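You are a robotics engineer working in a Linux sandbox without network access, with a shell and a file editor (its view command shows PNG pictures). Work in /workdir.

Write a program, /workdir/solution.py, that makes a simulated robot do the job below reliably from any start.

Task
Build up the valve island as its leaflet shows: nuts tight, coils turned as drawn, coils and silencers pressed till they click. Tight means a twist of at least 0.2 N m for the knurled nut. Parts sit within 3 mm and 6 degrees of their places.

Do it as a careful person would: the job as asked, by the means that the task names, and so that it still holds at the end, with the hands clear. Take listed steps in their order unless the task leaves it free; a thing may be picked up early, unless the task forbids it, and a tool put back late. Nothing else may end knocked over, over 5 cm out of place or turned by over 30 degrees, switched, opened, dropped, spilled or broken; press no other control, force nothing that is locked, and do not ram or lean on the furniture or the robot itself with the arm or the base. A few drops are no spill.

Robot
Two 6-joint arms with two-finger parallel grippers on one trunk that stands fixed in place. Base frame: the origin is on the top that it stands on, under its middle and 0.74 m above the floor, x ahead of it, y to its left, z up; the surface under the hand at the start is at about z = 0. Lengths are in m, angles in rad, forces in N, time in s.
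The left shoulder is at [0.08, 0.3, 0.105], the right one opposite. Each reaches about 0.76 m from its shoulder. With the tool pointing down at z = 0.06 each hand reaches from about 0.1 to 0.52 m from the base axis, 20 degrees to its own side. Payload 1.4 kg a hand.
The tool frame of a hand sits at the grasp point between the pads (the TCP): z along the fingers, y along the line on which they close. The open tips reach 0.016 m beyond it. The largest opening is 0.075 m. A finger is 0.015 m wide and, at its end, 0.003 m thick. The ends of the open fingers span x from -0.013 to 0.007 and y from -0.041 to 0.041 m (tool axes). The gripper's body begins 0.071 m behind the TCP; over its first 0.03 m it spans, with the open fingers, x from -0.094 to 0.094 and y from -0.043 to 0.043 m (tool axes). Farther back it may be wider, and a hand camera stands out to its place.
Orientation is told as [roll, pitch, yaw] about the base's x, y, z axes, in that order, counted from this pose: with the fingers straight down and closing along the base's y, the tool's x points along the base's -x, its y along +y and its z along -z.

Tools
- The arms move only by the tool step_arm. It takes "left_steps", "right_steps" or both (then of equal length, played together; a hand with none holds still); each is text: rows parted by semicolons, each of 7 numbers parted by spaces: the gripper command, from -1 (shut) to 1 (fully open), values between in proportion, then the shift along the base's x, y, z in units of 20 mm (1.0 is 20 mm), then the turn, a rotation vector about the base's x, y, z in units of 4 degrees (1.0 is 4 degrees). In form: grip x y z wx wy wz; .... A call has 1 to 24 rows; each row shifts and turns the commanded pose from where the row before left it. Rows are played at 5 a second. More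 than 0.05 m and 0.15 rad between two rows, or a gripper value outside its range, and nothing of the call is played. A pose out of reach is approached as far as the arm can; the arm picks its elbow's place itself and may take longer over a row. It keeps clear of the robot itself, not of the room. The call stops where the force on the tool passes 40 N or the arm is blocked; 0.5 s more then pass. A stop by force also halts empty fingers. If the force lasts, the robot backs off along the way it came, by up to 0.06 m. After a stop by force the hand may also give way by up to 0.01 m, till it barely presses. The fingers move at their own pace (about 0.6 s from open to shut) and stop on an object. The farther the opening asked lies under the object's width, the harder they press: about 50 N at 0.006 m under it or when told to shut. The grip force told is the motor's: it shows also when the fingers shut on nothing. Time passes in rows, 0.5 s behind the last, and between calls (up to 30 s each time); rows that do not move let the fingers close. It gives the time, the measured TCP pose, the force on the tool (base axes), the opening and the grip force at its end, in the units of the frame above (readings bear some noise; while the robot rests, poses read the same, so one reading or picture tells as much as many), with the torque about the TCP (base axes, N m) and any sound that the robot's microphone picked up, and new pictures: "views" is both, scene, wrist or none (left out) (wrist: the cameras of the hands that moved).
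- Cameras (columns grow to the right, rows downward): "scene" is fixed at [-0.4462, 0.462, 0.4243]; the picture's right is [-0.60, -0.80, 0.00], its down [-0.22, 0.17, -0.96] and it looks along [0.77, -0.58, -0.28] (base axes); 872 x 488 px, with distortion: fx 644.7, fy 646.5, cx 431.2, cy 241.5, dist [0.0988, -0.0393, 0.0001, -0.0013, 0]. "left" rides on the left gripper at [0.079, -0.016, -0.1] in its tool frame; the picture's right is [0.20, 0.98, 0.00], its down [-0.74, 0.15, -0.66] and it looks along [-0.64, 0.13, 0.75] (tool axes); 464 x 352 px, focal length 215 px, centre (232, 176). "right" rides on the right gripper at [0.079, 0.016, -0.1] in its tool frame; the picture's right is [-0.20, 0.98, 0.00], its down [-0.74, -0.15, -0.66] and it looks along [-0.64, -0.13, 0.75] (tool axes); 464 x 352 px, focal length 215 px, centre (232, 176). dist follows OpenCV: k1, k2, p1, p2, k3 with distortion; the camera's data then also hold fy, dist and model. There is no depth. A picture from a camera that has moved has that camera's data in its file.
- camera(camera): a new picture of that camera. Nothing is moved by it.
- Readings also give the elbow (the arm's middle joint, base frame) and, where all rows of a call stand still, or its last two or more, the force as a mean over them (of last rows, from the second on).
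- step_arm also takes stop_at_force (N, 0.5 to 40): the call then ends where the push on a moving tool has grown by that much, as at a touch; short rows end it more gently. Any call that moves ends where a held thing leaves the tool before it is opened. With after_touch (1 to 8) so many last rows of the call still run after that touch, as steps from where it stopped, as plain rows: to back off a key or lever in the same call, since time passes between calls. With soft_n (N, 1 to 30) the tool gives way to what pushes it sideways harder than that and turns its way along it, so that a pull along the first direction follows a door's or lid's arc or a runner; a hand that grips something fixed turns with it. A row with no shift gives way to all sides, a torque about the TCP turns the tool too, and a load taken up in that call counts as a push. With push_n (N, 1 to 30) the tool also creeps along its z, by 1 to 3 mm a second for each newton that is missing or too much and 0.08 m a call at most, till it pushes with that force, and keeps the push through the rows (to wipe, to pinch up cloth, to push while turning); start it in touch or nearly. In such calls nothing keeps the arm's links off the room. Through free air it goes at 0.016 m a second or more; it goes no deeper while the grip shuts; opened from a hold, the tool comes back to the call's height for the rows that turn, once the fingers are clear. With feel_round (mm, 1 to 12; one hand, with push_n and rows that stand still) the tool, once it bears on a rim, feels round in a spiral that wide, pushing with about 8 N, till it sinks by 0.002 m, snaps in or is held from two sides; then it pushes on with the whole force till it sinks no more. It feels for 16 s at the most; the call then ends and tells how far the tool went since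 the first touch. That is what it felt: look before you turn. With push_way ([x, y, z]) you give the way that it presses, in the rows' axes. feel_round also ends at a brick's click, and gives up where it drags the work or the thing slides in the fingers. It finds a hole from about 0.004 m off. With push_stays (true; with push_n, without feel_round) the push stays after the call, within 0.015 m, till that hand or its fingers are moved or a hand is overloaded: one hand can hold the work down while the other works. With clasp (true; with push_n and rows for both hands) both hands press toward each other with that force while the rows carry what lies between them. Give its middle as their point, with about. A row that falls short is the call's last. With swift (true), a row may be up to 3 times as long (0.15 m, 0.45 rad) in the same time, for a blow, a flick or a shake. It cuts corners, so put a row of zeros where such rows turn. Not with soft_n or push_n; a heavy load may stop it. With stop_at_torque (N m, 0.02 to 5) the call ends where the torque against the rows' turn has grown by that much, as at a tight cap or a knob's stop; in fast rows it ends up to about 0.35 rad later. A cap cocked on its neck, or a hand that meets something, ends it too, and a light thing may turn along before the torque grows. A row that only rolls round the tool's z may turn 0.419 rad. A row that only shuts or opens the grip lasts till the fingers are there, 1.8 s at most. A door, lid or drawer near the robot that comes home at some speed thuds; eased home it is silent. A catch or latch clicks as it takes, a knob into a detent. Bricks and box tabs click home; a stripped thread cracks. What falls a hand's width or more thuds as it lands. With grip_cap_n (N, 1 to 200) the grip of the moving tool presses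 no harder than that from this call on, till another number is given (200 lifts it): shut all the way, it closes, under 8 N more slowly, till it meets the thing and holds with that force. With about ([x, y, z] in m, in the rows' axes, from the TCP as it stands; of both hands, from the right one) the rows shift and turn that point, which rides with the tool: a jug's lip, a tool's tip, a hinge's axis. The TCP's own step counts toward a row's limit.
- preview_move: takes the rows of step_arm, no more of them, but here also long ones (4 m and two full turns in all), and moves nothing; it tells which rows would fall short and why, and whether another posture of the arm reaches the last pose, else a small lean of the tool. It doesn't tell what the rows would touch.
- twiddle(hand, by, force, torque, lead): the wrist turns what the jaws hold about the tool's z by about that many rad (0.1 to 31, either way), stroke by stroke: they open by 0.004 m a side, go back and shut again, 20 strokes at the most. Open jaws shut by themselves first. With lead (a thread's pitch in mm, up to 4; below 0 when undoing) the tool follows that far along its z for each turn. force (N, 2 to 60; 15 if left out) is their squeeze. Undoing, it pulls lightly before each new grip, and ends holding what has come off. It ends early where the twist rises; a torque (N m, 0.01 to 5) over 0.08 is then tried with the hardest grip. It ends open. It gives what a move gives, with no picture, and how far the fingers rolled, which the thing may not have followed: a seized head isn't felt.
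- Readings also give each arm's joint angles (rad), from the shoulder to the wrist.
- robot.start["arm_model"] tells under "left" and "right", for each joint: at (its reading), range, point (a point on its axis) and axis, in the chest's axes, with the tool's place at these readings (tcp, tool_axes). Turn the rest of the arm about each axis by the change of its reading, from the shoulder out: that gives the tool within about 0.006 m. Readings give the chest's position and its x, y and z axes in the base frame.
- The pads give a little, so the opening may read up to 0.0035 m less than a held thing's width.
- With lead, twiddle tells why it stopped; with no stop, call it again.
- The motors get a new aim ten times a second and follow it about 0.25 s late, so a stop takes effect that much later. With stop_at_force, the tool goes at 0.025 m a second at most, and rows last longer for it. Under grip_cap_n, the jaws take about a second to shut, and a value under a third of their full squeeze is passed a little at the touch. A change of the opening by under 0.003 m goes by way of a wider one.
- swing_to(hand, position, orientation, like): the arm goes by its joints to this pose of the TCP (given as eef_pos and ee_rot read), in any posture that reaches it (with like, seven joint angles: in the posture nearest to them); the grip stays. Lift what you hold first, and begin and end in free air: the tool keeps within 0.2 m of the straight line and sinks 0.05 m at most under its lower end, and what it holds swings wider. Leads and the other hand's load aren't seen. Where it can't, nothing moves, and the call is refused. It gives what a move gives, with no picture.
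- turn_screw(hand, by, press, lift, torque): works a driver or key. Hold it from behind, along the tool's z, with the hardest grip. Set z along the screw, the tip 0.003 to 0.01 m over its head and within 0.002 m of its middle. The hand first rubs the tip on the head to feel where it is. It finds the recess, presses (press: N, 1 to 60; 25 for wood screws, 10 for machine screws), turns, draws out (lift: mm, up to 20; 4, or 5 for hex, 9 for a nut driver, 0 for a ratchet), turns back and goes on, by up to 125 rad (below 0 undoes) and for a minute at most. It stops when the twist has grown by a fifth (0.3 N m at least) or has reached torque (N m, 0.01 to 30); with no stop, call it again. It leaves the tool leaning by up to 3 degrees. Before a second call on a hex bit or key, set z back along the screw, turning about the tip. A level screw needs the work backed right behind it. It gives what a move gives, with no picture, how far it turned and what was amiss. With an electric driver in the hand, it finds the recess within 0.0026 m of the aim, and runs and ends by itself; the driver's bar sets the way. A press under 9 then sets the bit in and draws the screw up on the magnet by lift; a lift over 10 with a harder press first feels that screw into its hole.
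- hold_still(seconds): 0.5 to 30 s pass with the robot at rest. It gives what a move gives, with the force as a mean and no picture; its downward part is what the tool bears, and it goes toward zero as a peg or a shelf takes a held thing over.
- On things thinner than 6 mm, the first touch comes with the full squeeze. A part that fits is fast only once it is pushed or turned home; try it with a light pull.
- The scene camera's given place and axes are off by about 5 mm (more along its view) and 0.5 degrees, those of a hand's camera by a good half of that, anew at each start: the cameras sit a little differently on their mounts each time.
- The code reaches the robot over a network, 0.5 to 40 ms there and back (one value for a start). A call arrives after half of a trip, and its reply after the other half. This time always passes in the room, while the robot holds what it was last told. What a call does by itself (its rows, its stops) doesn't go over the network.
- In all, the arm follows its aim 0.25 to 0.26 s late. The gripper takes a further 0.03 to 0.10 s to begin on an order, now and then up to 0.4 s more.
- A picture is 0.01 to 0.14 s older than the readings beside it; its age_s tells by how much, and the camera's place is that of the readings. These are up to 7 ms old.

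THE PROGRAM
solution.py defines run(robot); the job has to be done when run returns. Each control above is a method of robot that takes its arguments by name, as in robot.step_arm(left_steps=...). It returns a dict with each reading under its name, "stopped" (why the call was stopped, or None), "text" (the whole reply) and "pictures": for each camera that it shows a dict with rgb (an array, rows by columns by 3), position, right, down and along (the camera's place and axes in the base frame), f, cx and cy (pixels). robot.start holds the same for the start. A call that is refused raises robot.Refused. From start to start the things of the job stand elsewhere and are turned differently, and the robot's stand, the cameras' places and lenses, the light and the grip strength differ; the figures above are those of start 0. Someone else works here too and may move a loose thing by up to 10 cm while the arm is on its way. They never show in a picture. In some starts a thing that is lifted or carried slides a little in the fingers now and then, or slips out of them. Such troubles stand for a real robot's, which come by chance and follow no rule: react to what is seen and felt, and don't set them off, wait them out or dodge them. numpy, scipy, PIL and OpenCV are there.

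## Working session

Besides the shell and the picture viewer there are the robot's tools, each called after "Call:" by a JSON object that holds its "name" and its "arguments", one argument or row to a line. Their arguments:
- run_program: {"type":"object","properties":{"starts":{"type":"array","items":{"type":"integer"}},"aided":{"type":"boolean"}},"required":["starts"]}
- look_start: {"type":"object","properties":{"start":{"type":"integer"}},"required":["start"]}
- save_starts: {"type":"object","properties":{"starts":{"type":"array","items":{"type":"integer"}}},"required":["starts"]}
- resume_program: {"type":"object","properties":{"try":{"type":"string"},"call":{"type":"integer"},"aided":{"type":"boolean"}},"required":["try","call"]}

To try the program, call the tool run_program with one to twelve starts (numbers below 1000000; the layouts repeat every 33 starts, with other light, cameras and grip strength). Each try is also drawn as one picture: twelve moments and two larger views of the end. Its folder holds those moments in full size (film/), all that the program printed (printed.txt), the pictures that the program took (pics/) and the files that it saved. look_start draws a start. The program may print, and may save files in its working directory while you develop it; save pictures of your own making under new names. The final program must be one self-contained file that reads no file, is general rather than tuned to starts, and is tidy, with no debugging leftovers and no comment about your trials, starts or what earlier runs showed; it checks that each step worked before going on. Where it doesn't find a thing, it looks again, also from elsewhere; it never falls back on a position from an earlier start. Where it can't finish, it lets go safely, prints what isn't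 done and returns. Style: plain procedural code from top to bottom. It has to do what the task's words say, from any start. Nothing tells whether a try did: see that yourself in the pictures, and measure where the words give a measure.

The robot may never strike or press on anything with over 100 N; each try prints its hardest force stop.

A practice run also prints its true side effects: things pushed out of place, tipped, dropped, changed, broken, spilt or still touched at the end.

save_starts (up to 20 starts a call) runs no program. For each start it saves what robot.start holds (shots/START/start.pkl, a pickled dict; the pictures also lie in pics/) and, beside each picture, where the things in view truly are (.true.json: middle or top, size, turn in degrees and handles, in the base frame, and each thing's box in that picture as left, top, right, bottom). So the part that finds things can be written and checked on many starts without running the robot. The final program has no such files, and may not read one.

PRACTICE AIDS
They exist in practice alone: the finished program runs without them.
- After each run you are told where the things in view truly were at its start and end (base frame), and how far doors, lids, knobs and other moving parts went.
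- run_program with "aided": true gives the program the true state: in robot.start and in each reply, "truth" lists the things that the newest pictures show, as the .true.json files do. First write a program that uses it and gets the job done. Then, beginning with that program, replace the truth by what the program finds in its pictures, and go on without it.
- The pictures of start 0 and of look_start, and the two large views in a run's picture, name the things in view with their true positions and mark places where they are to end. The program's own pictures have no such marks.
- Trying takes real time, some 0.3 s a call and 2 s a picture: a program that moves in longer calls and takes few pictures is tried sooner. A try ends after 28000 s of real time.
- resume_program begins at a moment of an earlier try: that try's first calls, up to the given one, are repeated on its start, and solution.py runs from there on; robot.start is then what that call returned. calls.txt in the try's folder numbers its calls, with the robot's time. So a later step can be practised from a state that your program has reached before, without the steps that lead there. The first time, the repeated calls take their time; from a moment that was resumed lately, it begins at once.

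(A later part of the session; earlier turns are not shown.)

```bash
cd /workdir && cat src/65_find.py src/70_plan.py
```

```text
# ---------------------------------------------------------------- finding the leaflet and the parts

KINDS = {"blue": ["valve"], "red": ["valve"], "yellow": ["valve", "silencer"], "grey": ["nut", "coil", "stand"]}


def find_leaflet():
    """Finds the leaflet's board from the notch that its foot leaves in the bare table, then from its edges."""
    bare, guesses = WORLD["bare"].astype(np.float32), []
    around = np.stack(np.meshgrid(*[np.arange(-32, 33) * CELL] * 2, indexing="ij"), -1)
    for yaw in yaw_of(WORLD["manifold"]) + np.radians(np.arange(-40, 41)):
        x, y = np.moveaxis(around @ rz(yaw)[:2, :2], -1, 0)
        beyond = np.maximum(-x, np.abs(y) - 0.21)
        kernel = np.sign(beyond) * (np.abs(beyond) < 0.03) * (x < 0.12)
        match = cv2.filter2D(bare, -1, kernel / (kernel > 0).sum())
        guesses.append((match.max(), frame(rz(yaw), GRID.reshape(-1, 3)[match.argmax()])))
    match, foot = max(guesses, key=lambda guess: guess[0])
    fits = [(view, fit(view["image"], view["mask"], SHAPES["leaflet"], inv(camera_pose(view)) @ foot @ LEAFLET_LEAN,
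                       spread(4, 4, 2, 0.4, 0.4, 0.8), (6, 4, 3, 2))) for view in WORLD["views"]]
    steps = [delta(foot, camera_pose(view) @ f["pose"] @ inv(LEAFLET_LEAN))
             for view, f in fits if f["score"] > 0.7 and f["count"] > 80]
    log('leaflet', match, foot[:2, 3], np.degrees(yaw_of(foot)), len(steps))  # DEV
    if match > 0.6 and len(steps) > 3:
        WORLD["leaflet"] = moved(foot, np.median(steps, axis=0) * (1, 1, 0, 0, 0, 1)) @ LEAFLET_LEAN


def colours(view):
    """For each colour of the parts, the pixels that have it."""
    red, blue = np.moveaxis(view["tone"], -1, 0)
    out = {"blue": blue > 0.25, "yellow": blue < -0.28, "red": (red > 0.2) & (blue >= -0.28)}
    dark = view["light"] < 0.55 * cv2.morphologyEx(view["light"].clip(0, 1.2), cv2.MORPH_CLOSE, np.ones((81, 81)))
    gaudy = cv2.morphologyEx(sum(out.values()).astype(np.uint8), cv2.MORPH_OPEN, np.ones((3, 3)))
    out["grey"] = ((norm(view["tone"] - TABLE_TONE) > 0.15) | dark) & (grown(gaudy, 2) == 0)
    return {colour: cv2.morphologyEx(found.astype(np.uint8), cv2.MORPH_CLOSE, np.ones((5, 5)))
            for colour, found in out.items()}


def covered(view, but):
    """The pixels where the robot or a known thing is in the picture."""
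    into, mask = inv(camera_pose(view)), np.zeros(SIZE, np.uint8)
    for T, solids in things(but):
        paint(mask, SHAPES["leaflet"]["solids"] if T is WORLD["leaflet"] else solids, into @ T)
    return grown(mask, 3) | view["mask"]


def place_of(part):
    return apply(part["pose"], middle(part["kind"]))


def fit_lying(view, mask, part, slack, reaches):
    """Fits a part that lies about where it is thought to. Gives a find: the part's pose and how sure that is."""
    camera, kind = camera_pose(view), part["kind"]
    lever = twists(part["pose"], shift(*place_of(part)))
    turn = 0.01 if kind in ROUND and abs(part["pose"][2, 2]) > 0.9 else 2 * slack
    found = fit(view["image"], mask, SHAPES[kind], inv(camera) @ part["pose"],
                lever @ spread(slack, slack, 1.5, 0.4, 0.4, turn) @ lever.T, reaches)
    figure = paint(np.zeros(SIZE, np.uint8), SHAPES[kind]["solids"], found["pose"])
    inside, outside = (view["colours"][part["colour"]][(area > 0) & (mask == 0)]
                       for area in (figure, grown(figure, 5) - grown(figure, 2)))
    likeness = inside.sum() / (len(inside) + 1) - outside.sum() / (len(outside) + 1)
    return {"kind": kind, "colour": part["colour"], "pose": camera @ found["pose"], "count": found["count"],
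            "fit": found, "like": likeness,  # DEV
            "sure": found["score"] * np.clip(likeness / 0.6, 0, 1) * min(1, found["seen"] / 0.7)}


def lay_over(view, mask, blob, kind, pose):
    """Shifts a part over the table till its figure lies on the blob. Gives how well they agree, and the pose."""
    camera, goal = camera_pose(view), cv2.moments(blob)
    for _ in range(2):
        figure = paint(np.zeros(SIZE, np.uint8), SHAPES[kind]["solids"], inv(camera) @ pose) & ~mask
        uv = np.array([(m["m10"], m["m01"]) / np.float64(m["m00"] + 1e-6) for m in (goal, cv2.moments(figure))])
        there, here = on_plane(camera, uv, apply(pose, middle(kind))[2])
        pose = shift(*(there - here)) @ pose
    return cv2.countNonZero(figure & blob) / cv2.countNonZero(figure | blob), pose


def spot(view, wanted, fallen):
    """The finds of the wanted parts in a view; with `fallen`, also of those that don't stand upright."""
    camera, finds = camera_pose(view), []
    mask = covered(view, [part for part in WORLD["parts"] if part["state"] == "loose"])
    for colour, kind in sorted({(part["colour"], part["kind"]) for part in wanted}):
        count, labels, stats, centres = cv2.connectedComponentsWithStats(view["colours"][colour] & ~mask)
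        places = on_plane(camera, np.nan_to_num(centres), middle(kind)[2])
        near = in_sight(camera, np.zeros(SIZE, np.uint8), places, 0.48)[0]
        for label in (k for k in range(1, count) if near[k] and stats[k, 4] > 30):
            blob, place = (labels == label).astype(np.uint8), shift(*places[label, :2])
            size = paint(np.zeros(SIZE, np.uint8), SHAPES[kind]["solids"], inv(camera) @ place).sum()
            if not 0.3 * size < stats[label, 4] < 2.8 * size:
                continue
            guesses = [lay_over(view, mask, blob, kind, place @ frame(rz(yaw)) @ lying)
                       for lying in RESTS[kind][:None if fallen else 1] for yaw in yaws(kind, lying)]
            fits = [fit_lying(view, mask, {"kind": kind, "colour": colour, "pose": pose}, 5, (5, 3, 2, 2))
                    for overlap, pose in sorted(guesses, key=lambda g: -g[0])[:12 if fallen else 4] if overlap > 0.4]
            finds += sorted((f for f in fits if f["sure"] > 0.4), key=lambda f: -f["sure"])[:1]
    return finds


def yaws(kind, lying):
    """The turns about the vertical that make a difference for a part that lies so."""
    return [0.0] if kind in ROUND and abs(lying[2, 2]) > 0.9 else np.radians(np.arange(0, 360, 15))


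def gather(finds):
    """Merges the finds of many views into one for each place, the surest first."""
    def weight(find):
        return (find["sure"] - 0.3) ** 2 * np.sqrt(find["count"])

    out = []
    for find in sorted(finds, key=weight, reverse=True):
        same = [other for other in out if other["kind"] == find["kind"] and norm(place_of(other) - place_of(find)) < 0.02]
        if same:
            same[0]["weight"] += weight(find)
        else:
            out.append(dict(find, weight=weight(find)))
    return sorted(out, key=lambda find: -find["weight"])


def take_stock(views, fallen):
    """Gives each part whose place isn't known the surest find of its sort that is not another part."""
    lost = [part for part in WORLD["parts"] if part["state"] == "lost"]
    for find in gather([find for view in views for find in spot(view, lost, fallen)]):
        taken = any(norm(place_of(part) - place_of(find)) < 0.022 for part in WORLD["parts"] if part["state"] == "loose")
        part = next((part for part in lost if part["state"] == "lost" and alike(part, find)), None)
        if part and not taken and find["weight"] > 0.9 and find["sure"] > 0.58:
            part.update(state="loose", pose=find["pose"])
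            log('FOUND', part['colour'], part['kind'], place_of(part) * 1e3, 'tilt', np.degrees(tilt_of(part['pose'])), find['weight'], find['sure'])  # DEV


def alike(a, b):
    return (a["kind"], a["colour"]) == (b["kind"], b["colour"])


def search(part):
    """Looks for a lost part: first round its last place, then over the whole table. Tells whether it was found."""
    views = []
    if part["pose"] is not None:
        last = place_of(part) * (1, 1, 0)
        hand = min(SIDE, key=lambda hand: norm(BASES[hand] - last))
        park(OTHER[hand])
        for aside in ((0, 0, 0), (0, 0, 0), (0.08, 0, 0), (0, 0.08, 0), (-0.08, 0, 0), (0, -0.08, 0)):
            views += filter(None, [look_at(hand, last + aside, 0.24, [camera_pose(view) for view in views])])
            if len(views) > 1:
                take_stock(views, True)
            if part["state"] == "loose":
                return True
    for view in WORLD["views"]:
        view["fresh"] = False
    map_table()
    for hand in SIDE:
        park(OTHER[hand])
        sweep(hand)
    take_stock([view for view in WORLD["views"] if view["fresh"]], True)
    return part["state"] == "loose"


# ---------------------------------------------------------------- choosing grasps

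PINCH = shift(-0.002, 0, 0.008)
MOST_LEAN = np.radians(53)
TOLL = {"valve": 2.0, "nut": 2.0, "coil": 2.0, "silencer": 4.0}
ENTRY = {"valve": 0.040, "nut": 0.012, "coil": 0.0235, "silencer": 0.0115}


def grasps(centre, width, turns, cost=0.0, gape=18, leans=np.arange(-180, 180, 7.5)):
    """Poses of the hand that pinch a part at this point (mm), along the y axes of the turns."""
    return [{"pose": frame(R @ ry(lean), np.array(centre) / 1000) @ PINCH, "width": width / 1000,
             "opening": (width + gape) / 1000, "cost": cost} for R in turns for lean in np.radians(leans)]


ACROSS, ALONG, UPRIGHT = [np.eye(3), rz(np.pi)], [rz(QUARTER), rz(-QUARTER)], [rx(QUARTER), rx(-QUARTER)]
ALL_ROUND = [rz(a) for a in np.radians(np.arange(0, 360, 30))]
GRASPS = {
    "valve": [*grasps((-10, 0, 16), 28, ACROSS), *grasps((14, 0, 16), 28, ACROSS, 0.5, 12),
              *grasps((6, 0, 14), 27.7, UPRIGHT), *grasps((28, 0, 42.5), 9.8, ALL_ROUND, 2.0, 18, np.arange(-52, 40, 6.5))],
    "nut": [*grasps((0, 0, 11.5), 26, ACROSS[:1]), *grasps((0, 0, 14), 26, ACROSS[:1], 0.5, 10),
            *grasps((0, 0, 8), 15.8, UPRIGHT, 0.4)],
    "coil": [*grasps((0, 0, 16), 27.8, ACROSS), *grasps((0, 0, 13), 27.8, ACROSS, 0.4, 12),
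             *grasps((8, 0, 13), 45.7, ALONG, 0.7), *grasps((0, 0, 13), 25.8, UPRIGHT, 0.4)],
    "silencer": [*grasps((0, 0, 28), 16, ACROSS[:1]), *grasps((-5, 0, 28), 16, ACROSS[:1], 0.6, 12)],
}


def heights(kind, pose):
    """How far a part at this pose must be lifted straight up, and how far before it is carried off."""
    return (ENTRY[kind] + 0.008, ENTRY[kind] + 0.028) if on_island(pose) else (0.025, 0.065)


def on_island(pose):
    return np.all(np.abs(apply(inv(WORLD["manifold"]), pose[:3, 3])[:2]) < (0.048, 0.114))


def above(hand, T, height):
    """A pose about this high over T, drawn toward the shoulder or leaning more if the arm needs that."""
    inward = (BASES[hand] - T[:3, 3])[:2]
    poses = [shift(*(by * inward / norm(inward)), height) @ T for by in (0, 0.015, 0.03, 0.045, 0.06)]
    eased = forward(ARMS[hand]["base"], posture(hand, poses[0]).clip(JOINT_LOW + 0.11, JOINT_HIGH - 0.11))
    return next((pose for pose in poses[:5 if norm(inward) > 0.25 else 1] if leeway(hand, pose) > 0.025), eased)


def elbow_room(space, T, near, hover):
    """The least clearance of the arm on its way down to T; below zero also where the arm would not go there."""
    hand = space["hand"]
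    poses = np.array([above(hand, T, hover), shift(z=near) @ T, shift(z=near / 2) @ T, T])
    if leeway(hand, poses).min() < 0.005:
        return -1.0
    gap = min(clearance(space, q) for q in posture(hand, poses))
    by_the_body = T[0, 3] < 0.22 and abs(T[1, 3]) < 0.52
    return -1.0 if gap > 0 and by_the_body and not permitted(hand, poses, space["opening"]) else gap


def grasp_room(hand, part, grasp):
    return room(hand, grasp["opening"], [part], -0.02, PARKED)


def spins(kind):
    """The turns about its own axis that leave a part the same."""
    return np.array([frame(rz(a)) for a in np.radians(np.arange(0, 360 if kind in ROUND else 1, 10))])


def grasp_costs(kind, poses, lift):
    """How awkward each grasp is for a part at each pose, by pose, hand, grasp and spin."""
    spun, balls = poses[:, None] @ spins(kind), hand_balls("left", 0.03)
    costs = np.full((len(poses), 2, len(GRASPS[kind]), spun.shape[1]), np.inf, np.float32)
    for g, grasp in enumerate(GRASPS[kind]):
        up = spun[:, :, 2] @ grasp["pose"]
        fits = (up[..., 2] > np.cos(MOST_LEAN)) & (np.abs(up[..., 1]) < 0.14)
        fits[fits] = (up[fits][:, ::2] @ balls[:, ::2].T - balls[:, 3]).min(1) + up[fits][:, 3] > 0.0005
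        for h, hand in enumerate(SIDE if fits.any() else ()):
            T = spun[fits] @ grasp["pose"]
            spare = np.minimum(leeway(hand, T), leeway(hand, shift(z=lift) @ T))
            cost = grasp["cost"] + 5 * (1 - T[:, 2, 2]) + 0.03 / spare.clip(0.01)
            costs[:, h, g][fits] = np.where(spare > 0.02, cost, np.inf)
    return costs


def can_pick(part):
    kind, hands = part["kind"], list(SIDE)
    near, hover = heights(kind, part["pose"])
    costs = grasp_costs(kind, part["pose"][None], near)[0]
    return any(elbow_room(grasp_room(hands[h], part, GRASPS[kind][g]),
                          part["pose"] @ spins(kind)[s] @ GRASPS[kind][g]["pose"], near, hover) > 0.008
               for h, g, s in np.argwhere(costs < 1.5))


def stopovers(part):
    """Poses on free table at which the part could be set down, to be gripped anew."""
    free = WORLD["bare"] & ~footprint(WORLD["manifold"], SHAPES["manifold"]["solids"][:1], 0.03)
    for T, solids in things([part]):
        free &= ~footprint(T, solids, CELL)
    gap = cv2.distanceTransform(free.astype(np.uint8), cv2.DIST_L2, 5) * CELL
    places = GRID[(gap > (0.055 if part["kind"] == "valve" else 0.035)) & (GRID[..., 0] > 0.1)
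                  & (norm(GRID - (0.06, 0, 0)) < 0.52)]
    if not len(places):
        return []
    chance, rests = WORLD["chance"], RESTS[part["kind"]][:1 if tilt_of(part["pose"]) < 0.3 else None]
    return [frame(rz(chance.uniform(-np.pi, np.pi)), place) @ rests[k % len(rests)]
            for k, place in enumerate(chance.choice(places, 400 if part["kind"] in ROUND else 1500))]


def cheapest_chain(costs, goals, toll):
    """The cheapest way from pose 0 to a goal as moves (from, grasp, to), given the costs by pose and grasp."""
    to_go, choices = np.where(goals, 0, np.inf).astype(np.float32), []
    for _ in range(4):
        onward = costs + to_go[:, None]
        total = costs + onward.min(0) + toll
        choices.append((total.argmin(1), onward.argmin(0)))
        to_go = np.minimum(to_go, total.min(1))
    chain, at = [], 0
    for grasp_at, goal_of in reversed(choices):
        if not goals[at]:
            chain.append((at, grasp_at[at], goal_of[grasp_at[at]]))
            at = chain[-1][2]
    return to_go[0], chain


def plan(part, seat, between_poses=()):
    """The first move of the best way to bring a part to its seat, by way of these poses if need be; else None.

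    With no seat, it is the best move to any of these poses.
    """
    kind, hands = part["kind"], list(SIDE)
    poses = np.array([part["pose"], WORLD["manifold"] @ (np.eye(4) if seat is None else seat), *between_poses])
    goals = np.arange(len(poses)) > 1 if seat is None else np.arange(len(poses)) == 1
    costs = grasp_costs(kind, poses, heights(kind, poses[0])[0])
    costs[1] = 2 * grasp_costs(kind, poses[1:2], heights(kind, poses[1])[0])[0]
    costs = costs.reshape(len(poses), -1, costs.shape[-1])
    useful = np.flatnonzero(np.isfinite(costs).any(axis=(0, 2)))
    costs, checked, turns = costs[:, useful], set(), spins(kind)
    least = costs.min(2)
    for _ in range(2000 if len(useful) else 0):
        total, chain = cheapest_chain(least, goals, TOLL[kind])
        if not np.isfinite(total):
            break
        moves, known = [], len(checked)
        for start, g, goal in chain:
            hand, grasp = hands[useful[g] // len(GRASPS[kind])], GRASPS[kind][useful[g] % len(GRASPS[kind])]
            ends = []
            for p in (start, goal):
                s = costs[p, g].argmin()
                ends.append(poses[p] @ turns[s])
                if (p, g, s) not in checked:
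                    checked.add((p, g, s))
                    T = ends[-1] @ grasp["pose"]
                    gap = elbow_room(grasp_room(hand, part, grasp), T, *heights(kind, poses[p])) + 0.008 * (p == 1)
                    costs[p, g, s] += max(0.0, 0.006 / (gap - 0.002) - 0.6) if gap > 0.004 + 0.006 * (p == 1) else np.inf
                    costs[p, g, s] += sum(h == hand and norm(delta(T, F) * (20, 20, 20, 1, 1, 1)) < 0.4
                                          for h, F in WORLD["failed"])
                    least[p, g] = costs[p, g].min()
            moves.append({"part": part, "hand": hand, "grasp": grasp, "start": ends[0], "goal": ends[1],
                          "last": goal == 1, "cost": total})
        if len(checked) == known:
            return moves[0]
    return None


def next_move(parts, seat):
    """The move to begin with, for whichever of these parts gets to the seat most easily."""
    moves = list(filter(None, (plan(part, seat) for part in parts)))
    if all(move["cost"] > 2 * TOLL[move["part"]["kind"]] + 0.6 for move in moves):
        moves += filter(None, (plan(part, seat, stopovers(part)) for part in parts))
    return min(moves, key=lambda move: move["cost"], default=None)
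```

```bash
cd /workdir && cat src/80_handle.py src/90_run.py dev/devhooks.py dev/build.py dev/ev.sh dev/off.py
```

```text
# ---------------------------------------------------------------- picking up and setting down

def see_again(view, part):
    """Corrects a loose part's pose from a close view; tells whether it lies about where it was thought to."""
    mask = covered(view, [part])
    find = max((fit_lying(view, mask, dict(part, pose=shift(x, y) @ part["pose"]), 5, reaches)
                for x, y, reaches in [(0, 0, (4, 3, 2, 2))] + [(x, y, (9, 7, 5, 3, 2, 2)) for x in (-0.007, 0, 0.007)
                                                               for y in (-0.007, 0, 0.007)]), key=lambda f: f["sure"])
    log('  again', part['kind'], mm(delta(part['pose'], find['pose'])), 'sure', find['sure'], 'like', find['like'], 'seen', find['fit']['seen']); show('again', view, find['fit'])  # DEV
    if find["sure"] > 0.5:
        part["pose"] = find["pose"]
    return find["sure"] > 0.5


def holds(hand, width):
    return -0.005 < ARMS[hand]["width"] - width < 0.0025


def fit_held(view):
    """Finds how the held part sits in the fingers, also if it has slid; tells whether it is seen there."""
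    arm = ARMS[view["hand"]]
    part, into = arm["held"], inv(arm["mount"])
    lever = twists(part["gripped"], inv(PINCH))
    roll = 1.5 if part["kind"] == "silencer" else 0.5

    def fit_from(start, expected, slack):
        covariance = lever @ spread(slack, 0.5, slack, roll, 2 * slack, 0.5) @ lever.T
        return fit(view["image"], view["mask"], SHAPES[part["kind"]], into @ start, covariance, (6, 4, 3, 2, 2),
                   into @ expected)

    found = fit_from(part["in_hand"], part["gripped"], 1.0)
    if found["score"] < 0.8:
        starts = [inv(PINCH) @ frame(ry(a), (x, 0, z)) @ PINCH @ part["gripped"]
                  for a in (-0.25, 0, 0.25) for x in (-0.005, 0, 0.005) for z in (-0.009, -0.004, 0, 0.004)]
        slid = max((fit_from(start, start, 4.0) for start in starts), key=lambda f: f["score"])
        if slid["score"] > max(0.5, found["score"] + 0.12):
            found, part["gripped"] = slid, arm["mount"] @ slid["pose"]
            log('  SLID')  # DEV
    log('  held', mm(delta(inv(arm['mount'] @ found['pose']), inv(part['in_hand']))), found['score'], found['count']); view['fit'] = found  # DEV
    part["in_hand"] = arm["mount"] @ found["pose"]
    return found["score"] > 0.4


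def let_go(hand, state):
    """Opens the fingers; what they held is then in this state."""
    part, ARMS[hand]["held"] = ARMS[hand]["held"], None
    part.update(state=state, pose=hand_pose(hand) @ part["in_hand"])
    grip(hand, part["grasp"]["opening"])


def still_held(hand):
    """Tells whether a part is in the fingers; if it has slipped out, its place is unknown."""
    if ARMS[hand]["held"] and ARMS[hand]["width"] < 0.003:
        log('  SLIPPED', hand_pose(hand)[:3, 3] * 1e3)  # DEV
        let_go(hand, "lost")
    return ARMS[hand]["held"] is not None


def rise(hand, T, near, hover):
    """Lifts the hand from wherever it is over T, first straight up."""
    here = hand_pose(hand)
    low = shift(z=max(0.0, T[2, 3] + near - here[2, 3])) @ here
    high = above(hand, low, max(0.0, T[2, 3] + hover - low[2, 3]))
    for goal, stride in ((low, 0.008), (high, 0.02)):
        if not np.isnan(goal).any() and glide(hand, goal, stride):
            come_to_rest(hand)


def fly_over(hand, T, height):
    goal = above(hand, T, height)
    return leeway(hand, goal) > 0 and park(OTHER[hand]) and travel(hand, posture(hand, goal))


def push(hand, force, count, **options):
    """Presses straight down with this force for so many rows."""
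    play(hand, [ARMS[hand]["aim"]] * count, push_n=force, push_way=[0, 0, -1], **options)
    ARMS[hand]["aim"] = ARMS[hand]["read"]


def pick(hand, part, grasp):
    """Picks a part up, looking again on the way down; tells whether the hand has it."""
    arm, (near, hover) = ARMS[hand], heights(part["kind"], part["pose"])
    arm["grip"], T = grasp["opening"], part["pose"] @ grasp["pose"]
    if not fly_over(hand, T, hover):
        return False
    for height in (near, 0.0, 0.0, None):
        if not see_again(look(hand), part):
            part["state"] = "lost"
            break
        T = part["pose"] @ grasp["pose"]
        off = delta(hand_pose(hand), T)
        if norm(off[:3]) < (0.0045 if height is None else 0.0018):
            grip(hand, 0.0, grip_cap_n=200)
            if holds(hand, grasp["width"]):
                in_hand = moved(np.eye(4), off * (1, 0, 1, 0, 1, 0)) @ inv(grasp["pose"])
                part.update(state="held", grasp=grasp, in_hand=in_hand, gripped=in_hand)
                arm["held"] = part
            else:
                grip(hand, grasp["opening"])
            break
        if norm(off[:3]) < 0.01:
            come_to_rest(hand)
        if (height is None or elbow_room(grasp_room(hand, part, grasp), T, near, hover) < 0
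                or not glide(hand, shift(z=height) @ T, 0.008, stop_at_force=25)):
            break
    rise(hand, T, near, hover)
    return still_held(hand)


def set_down(hand, pose):
    """Stands the held part on the table at this pose; tells whether that worked."""
    part = ARMS[hand]["held"]
    near, hover = heights(part["kind"], pose)
    arrived = fly_over(hand, pose @ inv(part["in_hand"]), hover)
    if not still_held(hand) or not arrived:
        return False
    fit_held(look(hand))
    T = pose @ inv(part["in_hand"])
    if glide(hand, shift(z=near) @ T, 0.01) and glide(hand, shift(z=0.002) @ T, 0.005, stop_at_force=20):
        push(hand, 4, 6)
    if still_held(hand):
        log('  down', mm(delta(T, hand_pose(hand))), ARMS[hand]['force'])  # DEV
        let_go(hand, "loose")
        part["pose"] = pose
    rise(hand, T, near, hover)
    return part["state"] == "loose"


# ---------------------------------------------------------------- fitting parts to the island

THREAD_START, LEAD = 0.0074, 0.000195


def shifted_piece(piece, by):
    if piece[0] == "box":
        return "box", piece[1] + by, piece[2] + by
    return (piece[0], *np.add(piece[1:], (*by, by[2], 0, 0) if piece[0] == "cone" else (*by, 0)))


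def fit_island(view, seat, mask, but=None):
    """The manifold's pose in the camera's frame, from its edges and those of the parts on it."""
    pieces = [shifted_piece(piece, part["seat"][:3, 3]) for part in WORLD["parts"]
              if part["state"] == "placed" and part is not but for piece in SHAPES[part["kind"]]["pieces"]]
    model, lever = shape(*SHAPES["manifold"]["pieces"], *pieces), twists(np.eye(4), seat)
    expected = inv(camera_pose(view)) @ WORLD["manifold"]
    covariance = lever @ spread(1.5, 1.5, 1.0, 0.4, 0.4, 0.4) @ lever.T
    found = max((fit(view["image"], mask, model, expected @ shift(x, y), covariance, (5, 3, 2, 2), expected)
                 for x, y in ((0, 0), (0.003, 0), (-0.003, 0), (0, 0.003), (0, -0.003))), key=lambda f: f["score"])
    log('  island', mm(delta(expected @ seat, found['pose'] @ seat)), found['score'], found['count']); show('island', view, found, view.get('fit'))  # DEV
    return found["pose"] if found["score"] > 0.5 and found["count"] > 50 else expected


def line_up(hand, seat, height):
    """Brings the held part this high over its seat by eye. Gives the aim for the seated part and the way to go."""
    arm, part = ARMS[hand], ARMS[hand]["held"]
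    T = WORLD["manifold"] @ seat @ inv(part["in_hand"])
    for attempt in range(5):
        if leeway(hand, shift(z=height) @ T) < 0:
            return None
        play(hand, [as_read(hand, shift(z=height + z) @ T) for z in (0.004, 0.004, 0.002, 0)])
        view = look(hand)
        if not fit_held(view):
            return None
        X = inv(arm["mount"]) @ part["in_hand"]
        mask = view["mask"] | grown(paint(np.zeros(SIZE, np.uint8), SHAPES[part["kind"]]["solids"], X), 3)
        error = delta(X, fit_island(view, seat, mask) @ seat @ shift(z=height)) * (1, 1, 1, 1, 1, part["kind"] not in ROUND)
        log('  error', mm(error))  # DEV
        T = moved(T @ part["in_hand"], error * (1.0 if attempt == 0 else 0.7)) @ inv(part["in_hand"])
        if norm(error[:2]) < 0.0006 and abs(error[2]) < 0.002 and norm(error[3:]) < 0.025:
            break
    return T, height - error[2]


def lower_in(hand, kind, T, way):
    """Lowers the lined-up part onto its seat, feeling for the hole if it stalls; tells whether it went home."""
    rests_at = THREAD_START if kind == "nut" else 0.0
    WORLD["heard"], home = "", hand_pose(hand)[2, 3] - way + rests_at

    def short():
        return hand_pose(hand)[2, 3] - home

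    glide(hand, shift(z=rests_at) @ T, 0.002, stop_at_force=14)
    log('  lowered', short() * 1e3, WORLD['heard'])  # DEV
    if short() > max(0.0025, (ENTRY[kind] - rests_at) / 2):
        push(hand, 12, 4, feel_round=3)
        log('  FELT', mm(delta(T, hand_pose(hand))), WORLD['heard'])  # DEV
        glide(hand, shift(z=-max(0.0, short())) @ hand_pose(hand), 0.002, stop_at_force=14)
    push(hand, {"valve": 8, "nut": 4}.get(kind, 18), 6)
    log('  pushed', short() * 1e3, WORLD['heard'], ARMS[hand]['force'])  # DEV
    return short() < 0.0025 if kind in ("valve", "nut") else "snap" in WORLD["heard"]


def put_on(hand, pose, seat):
    """Carries the held part to its seat and sets it in at this pose; tells whether that worked."""
    part = ARMS[hand]["held"]
    near, hover = heights(part["kind"], pose)
    arrived = fly_over(hand, pose @ inv(part["in_hand"]), hover)
    if not still_held(hand) or not arrived or not fit_held(look(hand)):
        return False
    for _ in range(3):
        T = pose @ inv(part["in_hand"])
        glide(hand, shift(z=near) @ T, 0.01)
        lined_up = line_up(hand, inv(WORLD["manifold"]) @ pose, ENTRY[part["kind"]] + 0.004)
        if lined_up and lower_in(hand, part["kind"], *lined_up):
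            let_go(hand, "placed")
            part.update(seat=seat, pose=WORLD["manifold"] @ seat)
        rise(hand, T, near, hover)
        if not still_held(hand) or not lined_up:
            break
    return part["state"] == "placed"


def off_seat(view, part, height=0.0):
    """How far a placed part is seen to be from its seat, or None if it is not seen there."""
    kind, camera = part["kind"], camera_pose(view)
    own = grown(paint(np.zeros(SIZE, np.uint8), SHAPES[kind]["solids"], inv(camera) @ part["pose"] @ shift(z=height)), 5)
    island, mask = fit_island(view, part["seat"], view["mask"] | own, part), np.zeros(SIZE, np.uint8)
    for other in WORLD["parts"]:
        if other["state"] == "placed" and other["seat"][2, 3] >= part["seat"][2, 3] and other is not part:
            if norm(place_of(other) - camera[:3, 3]) < norm(place_of(part) - camera[:3, 3]):
                paint(mask, SHAPES[other["kind"]]["solids"], island @ other["seat"])
    X = island @ part["seat"]
    view["seat height"] = (camera @ X)[2, 3]
    found = max((fit(view["image"], view["mask"] | grown(mask, 2), SHAPES[kind], X @ shift(z=z),
                     spread(0.3, 0.3, 3, 1, 1, 0.01 if kind in ROUND else 4), (4, 3, 2, 2))
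                 for z in (0, 0.003, 0.006, 0.009, 0.012)), key=lambda f: f["score"])
    log('  OFF SEAT', kind, mm(delta(X, found['pose'])), found['score'], found['count']); show('seat', view, found)  # DEV
    return delta(X, found["pose"]) if found["score"] > 0.45 else None


def sits(off):
    return off is not None and norm(off[:3]) < 0.002 and norm(off[3:]) < np.radians(4.5)


# ---------------------------------------------------------------- tightening a nut

STROKE_OPENING = 0.036


def best_stroke(part):
    """The hand, the grasp and the span of turns (high to low) with which a nut on its stud is best turned."""
    options = []
    for hand, lean in itertools.product(SIDE, (0, -0.15, 0.15, -0.3, -0.45)):
        grasp = frame(ry(lean), (0, 0, 0.012 + 0.006 * abs(lean))) @ PINCH
        space, (x, y, _) = room(hand, STROKE_OPENING, [part], 0.0, PARKED), part["pose"][:3, 3] - BASES[hand]

        def free(a):
            T = part["pose"] @ frame(rz(a)) @ grasp
            return (leeway(hand, np.array([T, shift(z=0.01) @ T])).min() > 0.06
                    and clearance(space, posture(hand, shift(z=0.003) @ T)) > 0.005)

        turns = np.arctan2(y, x) - yaw_of(part["pose"]) + np.linspace(1.65, -1.65, 34)
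        for span in (list(run) for ok, run in itertools.groupby(turns, free) if ok):
            if len(span) > 4:
                entry = max(span, key=lambda a: elbow_room(space, part["pose"] @ frame(rz(a), (0, 0, 0.015)) @ grasp,
                                                           0.008, 0.035) - 0.001 * abs(a - np.mean(span)))
                options.append((len(span) * (1 - 1.5 * abs(lean)), hand, grasp, span[0], span[-1], entry))
    return max(options, key=lambda option: option[0])[1:] if options else None


def tighten(part):
    """Runs a nut down its stud stroke by stroke and twists it tight; tells whether it is down and tight."""
    stroke = best_stroke(part)
    if stroke is None:
        return False
    hand, grasp, first, last, entry = stroke
    arm, axis = ARMS[hand], part["pose"]
    log('  strokes', hand, first, last, entry, np.degrees(tilt_of(grasp)))  # DEV

    def angle():
        return entry + yaw_of(inv(axis @ frame(rz(entry))) @ hand_pose(hand) @ inv(grasp))

    def turn(to, step, lead=0.0, **options):
        start = angle()
        turns = np.linspace(start, to, int(abs(to - start) / step) + 2)[1:]
        return play(hand, [as_read(hand, axis @ frame(rz(a), (0, 0, max(0.0, height + (a - start) * lead))) @ grasp)
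                           for a in turns], **options)

    arm["grip"], T = 0.045, axis @ frame(rz(entry)) @ grasp
    if not fly_over(hand, T, 0.05):
        return False
    glide(hand, shift(z=0.025) @ T)
    come_to_rest(hand)
    view = look(hand)
    off, tight = off_seat(view, part, THREAD_START), False
    axis = shift(z=view["seat height"] - axis[2, 3]) @ axis
    T = axis @ frame(rz(entry)) @ grasp
    if off is not None:
        arm["grip"], height = STROKE_OPENING, np.clip(off[2], 0.0, THREAD_START)
        glide(hand, shift(z=height) @ T, 0.005, stop_at_force=25)
        for _ in range(int(55 / (first - last)) + 2):
            if not turn(first, 0.14, stop_at_torque=0.6):
                break
            grip(hand, 0.0, grip_cap_n=30)
            if not holds(hand, 0.026):
                break
            snug = not turn(last, 0.14, LEAD, stop_at_torque=0.2) or arm["torque"][2] > 0.16
            height = max(0.0, height - (first - angle()) * LEAD)
            log('  stroke', snug, height * 1e3, angle(), arm['torque'], arm['force'])  # DEV
            if snug:
                grip(hand, STROKE_OPENING)
                turn(min(first, entry + 0.2), 0.14)
                grip(hand, 0.0, grip_cap_n=45)
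                turn(angle() - 0.4, 0.05)
                tight = arm["torque"][2] > 0.32
                log('  TWIST', arm['torque'], arm['force'], arm['width'])  # DEV
            grip(hand, STROKE_OPENING)
            if tight:
                break
        grip(hand, STROKE_OPENING, grip_cap_n=200)
        turn(entry, 0.14)
    glide(hand, shift(z=0.025) @ T, 0.008)
    part["off"] = off_seat(look(hand), part)
    rise(hand, T, 0.025, 0.05)
    return tight and sits(part["off"])


# ---------------------------------------------------------------- the job

def leaflet_steps():
    """What goes where on the manifold, in the leaflet's order."""
    steps = [("valve", colour, (0, y, 0), colour + " valve") for colour, y in STATIONS.items()]
    steps += [("nut", "grey", (-14, y, 28), "nut of the %s valve" % colour) for colour, y in STATIONS.items()]
    steps += [("coil", "grey", (28, y, 28), "coil of the %s valve" % colour) for colour, y in STATIONS.items()]
    steps += [("silencer", "yellow", (0, 94 * side, -11.5), hand + " silencer") for hand, side in SIDE.items()]
    return [{"kind": kind, "colour": colour, "seat": shift(*np.array(at) / 1000), "name": name}
            for kind, colour, at, name in steps]


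def move_aside(part):
    """Sets a loose part down on free table."""
    for _ in range(4):
        move = (part["state"] == "loose" or search(part)) and plan(part, None, stopovers(part))
        if not move or carry_out(move):
            break


def make_way(steps):
    """Moves aside the parts that could no longer be picked up once the earlier ones are on the manifold."""
    real = WORLD["parts"]
    for part in [part for part in real if part["state"] == "loose" and part["kind"] in ("nut", "coil", "silencer")]:
        earlier = itertools.takewhile(lambda step: step["kind"] != part["kind"], steps)
        WORLD["parts"] = real + [dict(step, state="placed", pose=WORLD["manifold"] @ step["seat"]) for step in earlier]
        shut_in = norm(place_of(part) - WORLD["manifold"][:3, 3]) < 0.15 and not can_pick(part)
        WORLD["parts"] = real
        if shut_in:
            move_aside(part)


def carry_out(move, seat=None):
    """Picks the part up and sets it down or on its seat. What fails is noted, so that it is next tried otherwise."""
    hand, part, grasp = move["hand"], move["part"], move["grasp"]
    log('MOVE', part['kind'], hand, 'cost', move['cost'], 'last', move['last'], 'from', place_of(part) * 1e3, 'to', move['goal'][:3, 3] * 1e3, 'w', grasp['opening'], 'lean', np.degrees(np.arcsin(-(move['start'] @ grasp['pose'])[2, 0]))); snap()  # DEV
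    part["pose"] = move["start"]
    if not pick(hand, part, grasp):
        WORLD["failed"].append((hand, move["start"] @ grasp["pose"]))
        log('  PICK FAILED')  # DEV
        return False
    if put_on(hand, move["goal"], seat) if move["last"] else set_down(hand, move["goal"]):
        return True
    log('  PUT FAILED')  # DEV
    if ARMS[hand]["held"]:
        WORLD["failed"].append((hand, move["goal"] @ grasp["pose"]))
        set_down(hand, move["start"])
    return False


def install(step):
    """Brings a part of the step's sort onto its seat; tells whether it sits there."""
    for _ in range(14):
        parts = [part for part in WORLD["parts"] if alike(part, step) and part["state"] != "placed"]
        for part in parts:
            if part["state"] == "lost":
                search(part)
        move = next_move([part for part in parts if part["state"] == "loose"], step["seat"])
        if move is None:
            return False
        if carry_out(move, step["seat"]) and move["last"]:
            if step["kind"] == "nut":
                return tighten(move["part"]) or tighten(move["part"])
            return sits(off_seat(look(move["hand"]), move["part"])) or True
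    return False


def run(robot):
    begin(robot)
    steps = leaflet_steps()
    WORLD["parts"] = [{"kind": step["kind"], "colour": step["colour"], "state": "lost", "pose": None}
                      for step in steps + [{"kind": "stand", "colour": "grey"}]]
    survey()
    find_leaflet()
    map_table()
    take_stock(WORLD["views"], False)
    make_way(steps)
    while steps and install(steps[0]):
        steps.pop(0)
    for hand in SIDE:
        park(hand)
    print("Not done: " + ", ".join(step["name"] for step in steps) if steps else "The valve island is built.")
import pickle as _pk, time as _time, traceback as _tb
np.set_printoptions(precision=2, suppress=True, linewidth=200)
_LOG = []
_TXT = []
_N = [0]
def log(*a):
    _TXT.append('[%d] ' % _N[0] + ' '.join(('%.4g' % x if isinstance(x, (float, np.floating)) else str(x)) for x in a))
def mm(d):
    return np.r_[np.array(d[:3]) * 1e3, np.degrees(d[3:])].round(1)
def show(name, view, *fits, k=2):
    im = cv2.resize(np.ascontiguousarray(view['rgb'][:, :, ::-1]), None, fx=k, fy=k, interpolation=cv2.INTER_CUBIC)
    for f in fits:
        if f and 'uv' in f:
            for p, g in zip(f['uv'], f['met']):
                cv2.circle(im, tuple(((p + 0.5) * k - 0.5).round().astype(int)), 1, (0, 255, 0) if g else (255, 0, 255), -1)
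    cv2.imwrite('v%04d_%s.jpg' % (_N[0], name), im)
class _Spy:
    def __init__(s, r):
        s._r = r; s.start = r.start; s.Refused = r.Refused; s.truth = r.start.get('truth')
    def __getattr__(s, n):
        def f(**kw):
            _N[0] += 1
            r = getattr(s._r, n)(**kw)
            s.truth = r.get('truth', s.truth)
            _LOG.append((_N[0], n, kw, {k: v for k, v in r.items() if k != 'pictures'}))
            extra = {k: v for k, v in r.items() if not (k.startswith(('left_', 'right_', 'chest', 'left joints', 'right joints', 'stopped in')) or k in ('text', 'clock', 'pictures', 'truth', 'taken', 'stops so far')) and v is not None}
            if extra: log('   <' + n + '>', extra)
            return r
        return f
def _strip(x):
    if isinstance(x, dict): return {k: _strip(v) for k, v in x.items() if k not in ('robot', 'image', 'tone', 'light', 'table', 'mask', 'rgb', 'colours', 'fit')}
    if isinstance(x, list): return [_strip(v) for v in x]
    return x
_SNAP = {}
def snap():
    _SNAP[_N[0]] = _pk.dumps((_strip(ARMS), _strip({k: v for k, v in WORLD.items() if k != 'views'})))
_run = run
def run(robot):
    t = _time.time()
    try:
        _run(_Spy(robot))
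    except Exception:
        log(_tb.format_exc()); print(_tb.format_exc()[-700:])
    log('real s', _time.time() - t, 'cpu', _time.process_time())
    open('log.txt', 'w').write('\n'.join(_TXT) + '\n')
    _pk.dump((robot.start, _LOG, _strip(ARMS), _strip(WORLD), _SNAP), open('log.pkl', 'wb'))
import sys,glob,re
# usage: build.py [final] [extra files...]
final='final' in sys.argv[1:]
s=''.join(open(f).read() for f in sorted(glob.glob('/workdir/src/*.py'))+[a for a in sys.argv[1:] if a!='final'])
if final:
    s=''.join(l for l in s.splitlines(True) if not l.rstrip().endswith('# DEV'))
    s=re.sub(r',\n +}\n','}\n',s).rstrip()+'\n'
else:
    s+='\n'+open('/workdir/dev/devhooks.py').read()
    open('/workdir/dev/sol.py','w').write(s)
open('/workdir/solution.py','w').write(s)
#!/bin/bash
# events of runs
for r in "$@"; do echo "== $r"; grep -E "FAILED|SLI|FELT|NO ROUTE|<step_arm>|Error|real s|FOUND|TWIST|LOST|NOTE" $r/log.txt | grep -v "heard': 'snap'}" | awk '/FOUND/{n++; if(n<=12 && (c==""||c==$1)){c=$1; next}} {print}' | cut -c1-170 | tail -${N:-14}; done
import pickle,sys
import sol
from sol import *
import dv
def views(run):
    st,lg,V=dv.load(run)
    class R: start=st
    begin(R);W=[]
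    for v in V:
        note(v['r']);W.append(look(v['h'],v))
    for h in SIDE: calibrate_mount(h,[w for w in W if w['hand']==h and w['width']>0.07][:8])
    for w in W: w['mask']=gripper_mask(w['hand'],w['width'])
    s=[t for t in st['truth'] if t['name']=='silencer stand'][0]['centre']
    return st,W,shift(s[0]-0.075,s[1]-0.225,0.032)
import glob
def runviews(run):
    st,L,A,W,S=pickle.load(open(f'/workdir/runs/{run}/log.pkl','rb'))
    ARMS.update(A);WORLD.update(W)
    for h in SIDE: ARMS[h].setdefault('base',BASES[h])
    files=sorted((f for f in glob.glob(f'/workdir/runs/{run}/pics/*.png') if '/000_' not in f),key=lambda f:int(f.split('/')[-1].split('_')[0]));V={};note(st)
    for n,name,kw,r in L:
        if 'left_eef_pos' in r: note(r)
        if name=='camera':
            f=files.pop(0)
            if kw['camera'] in SIDE: V[n]=look(kw['camera'],{'rgb':cv2.imread(f)[:,:,::-1]});V[n]['truth']=r.get('truth')
    return st,V
```

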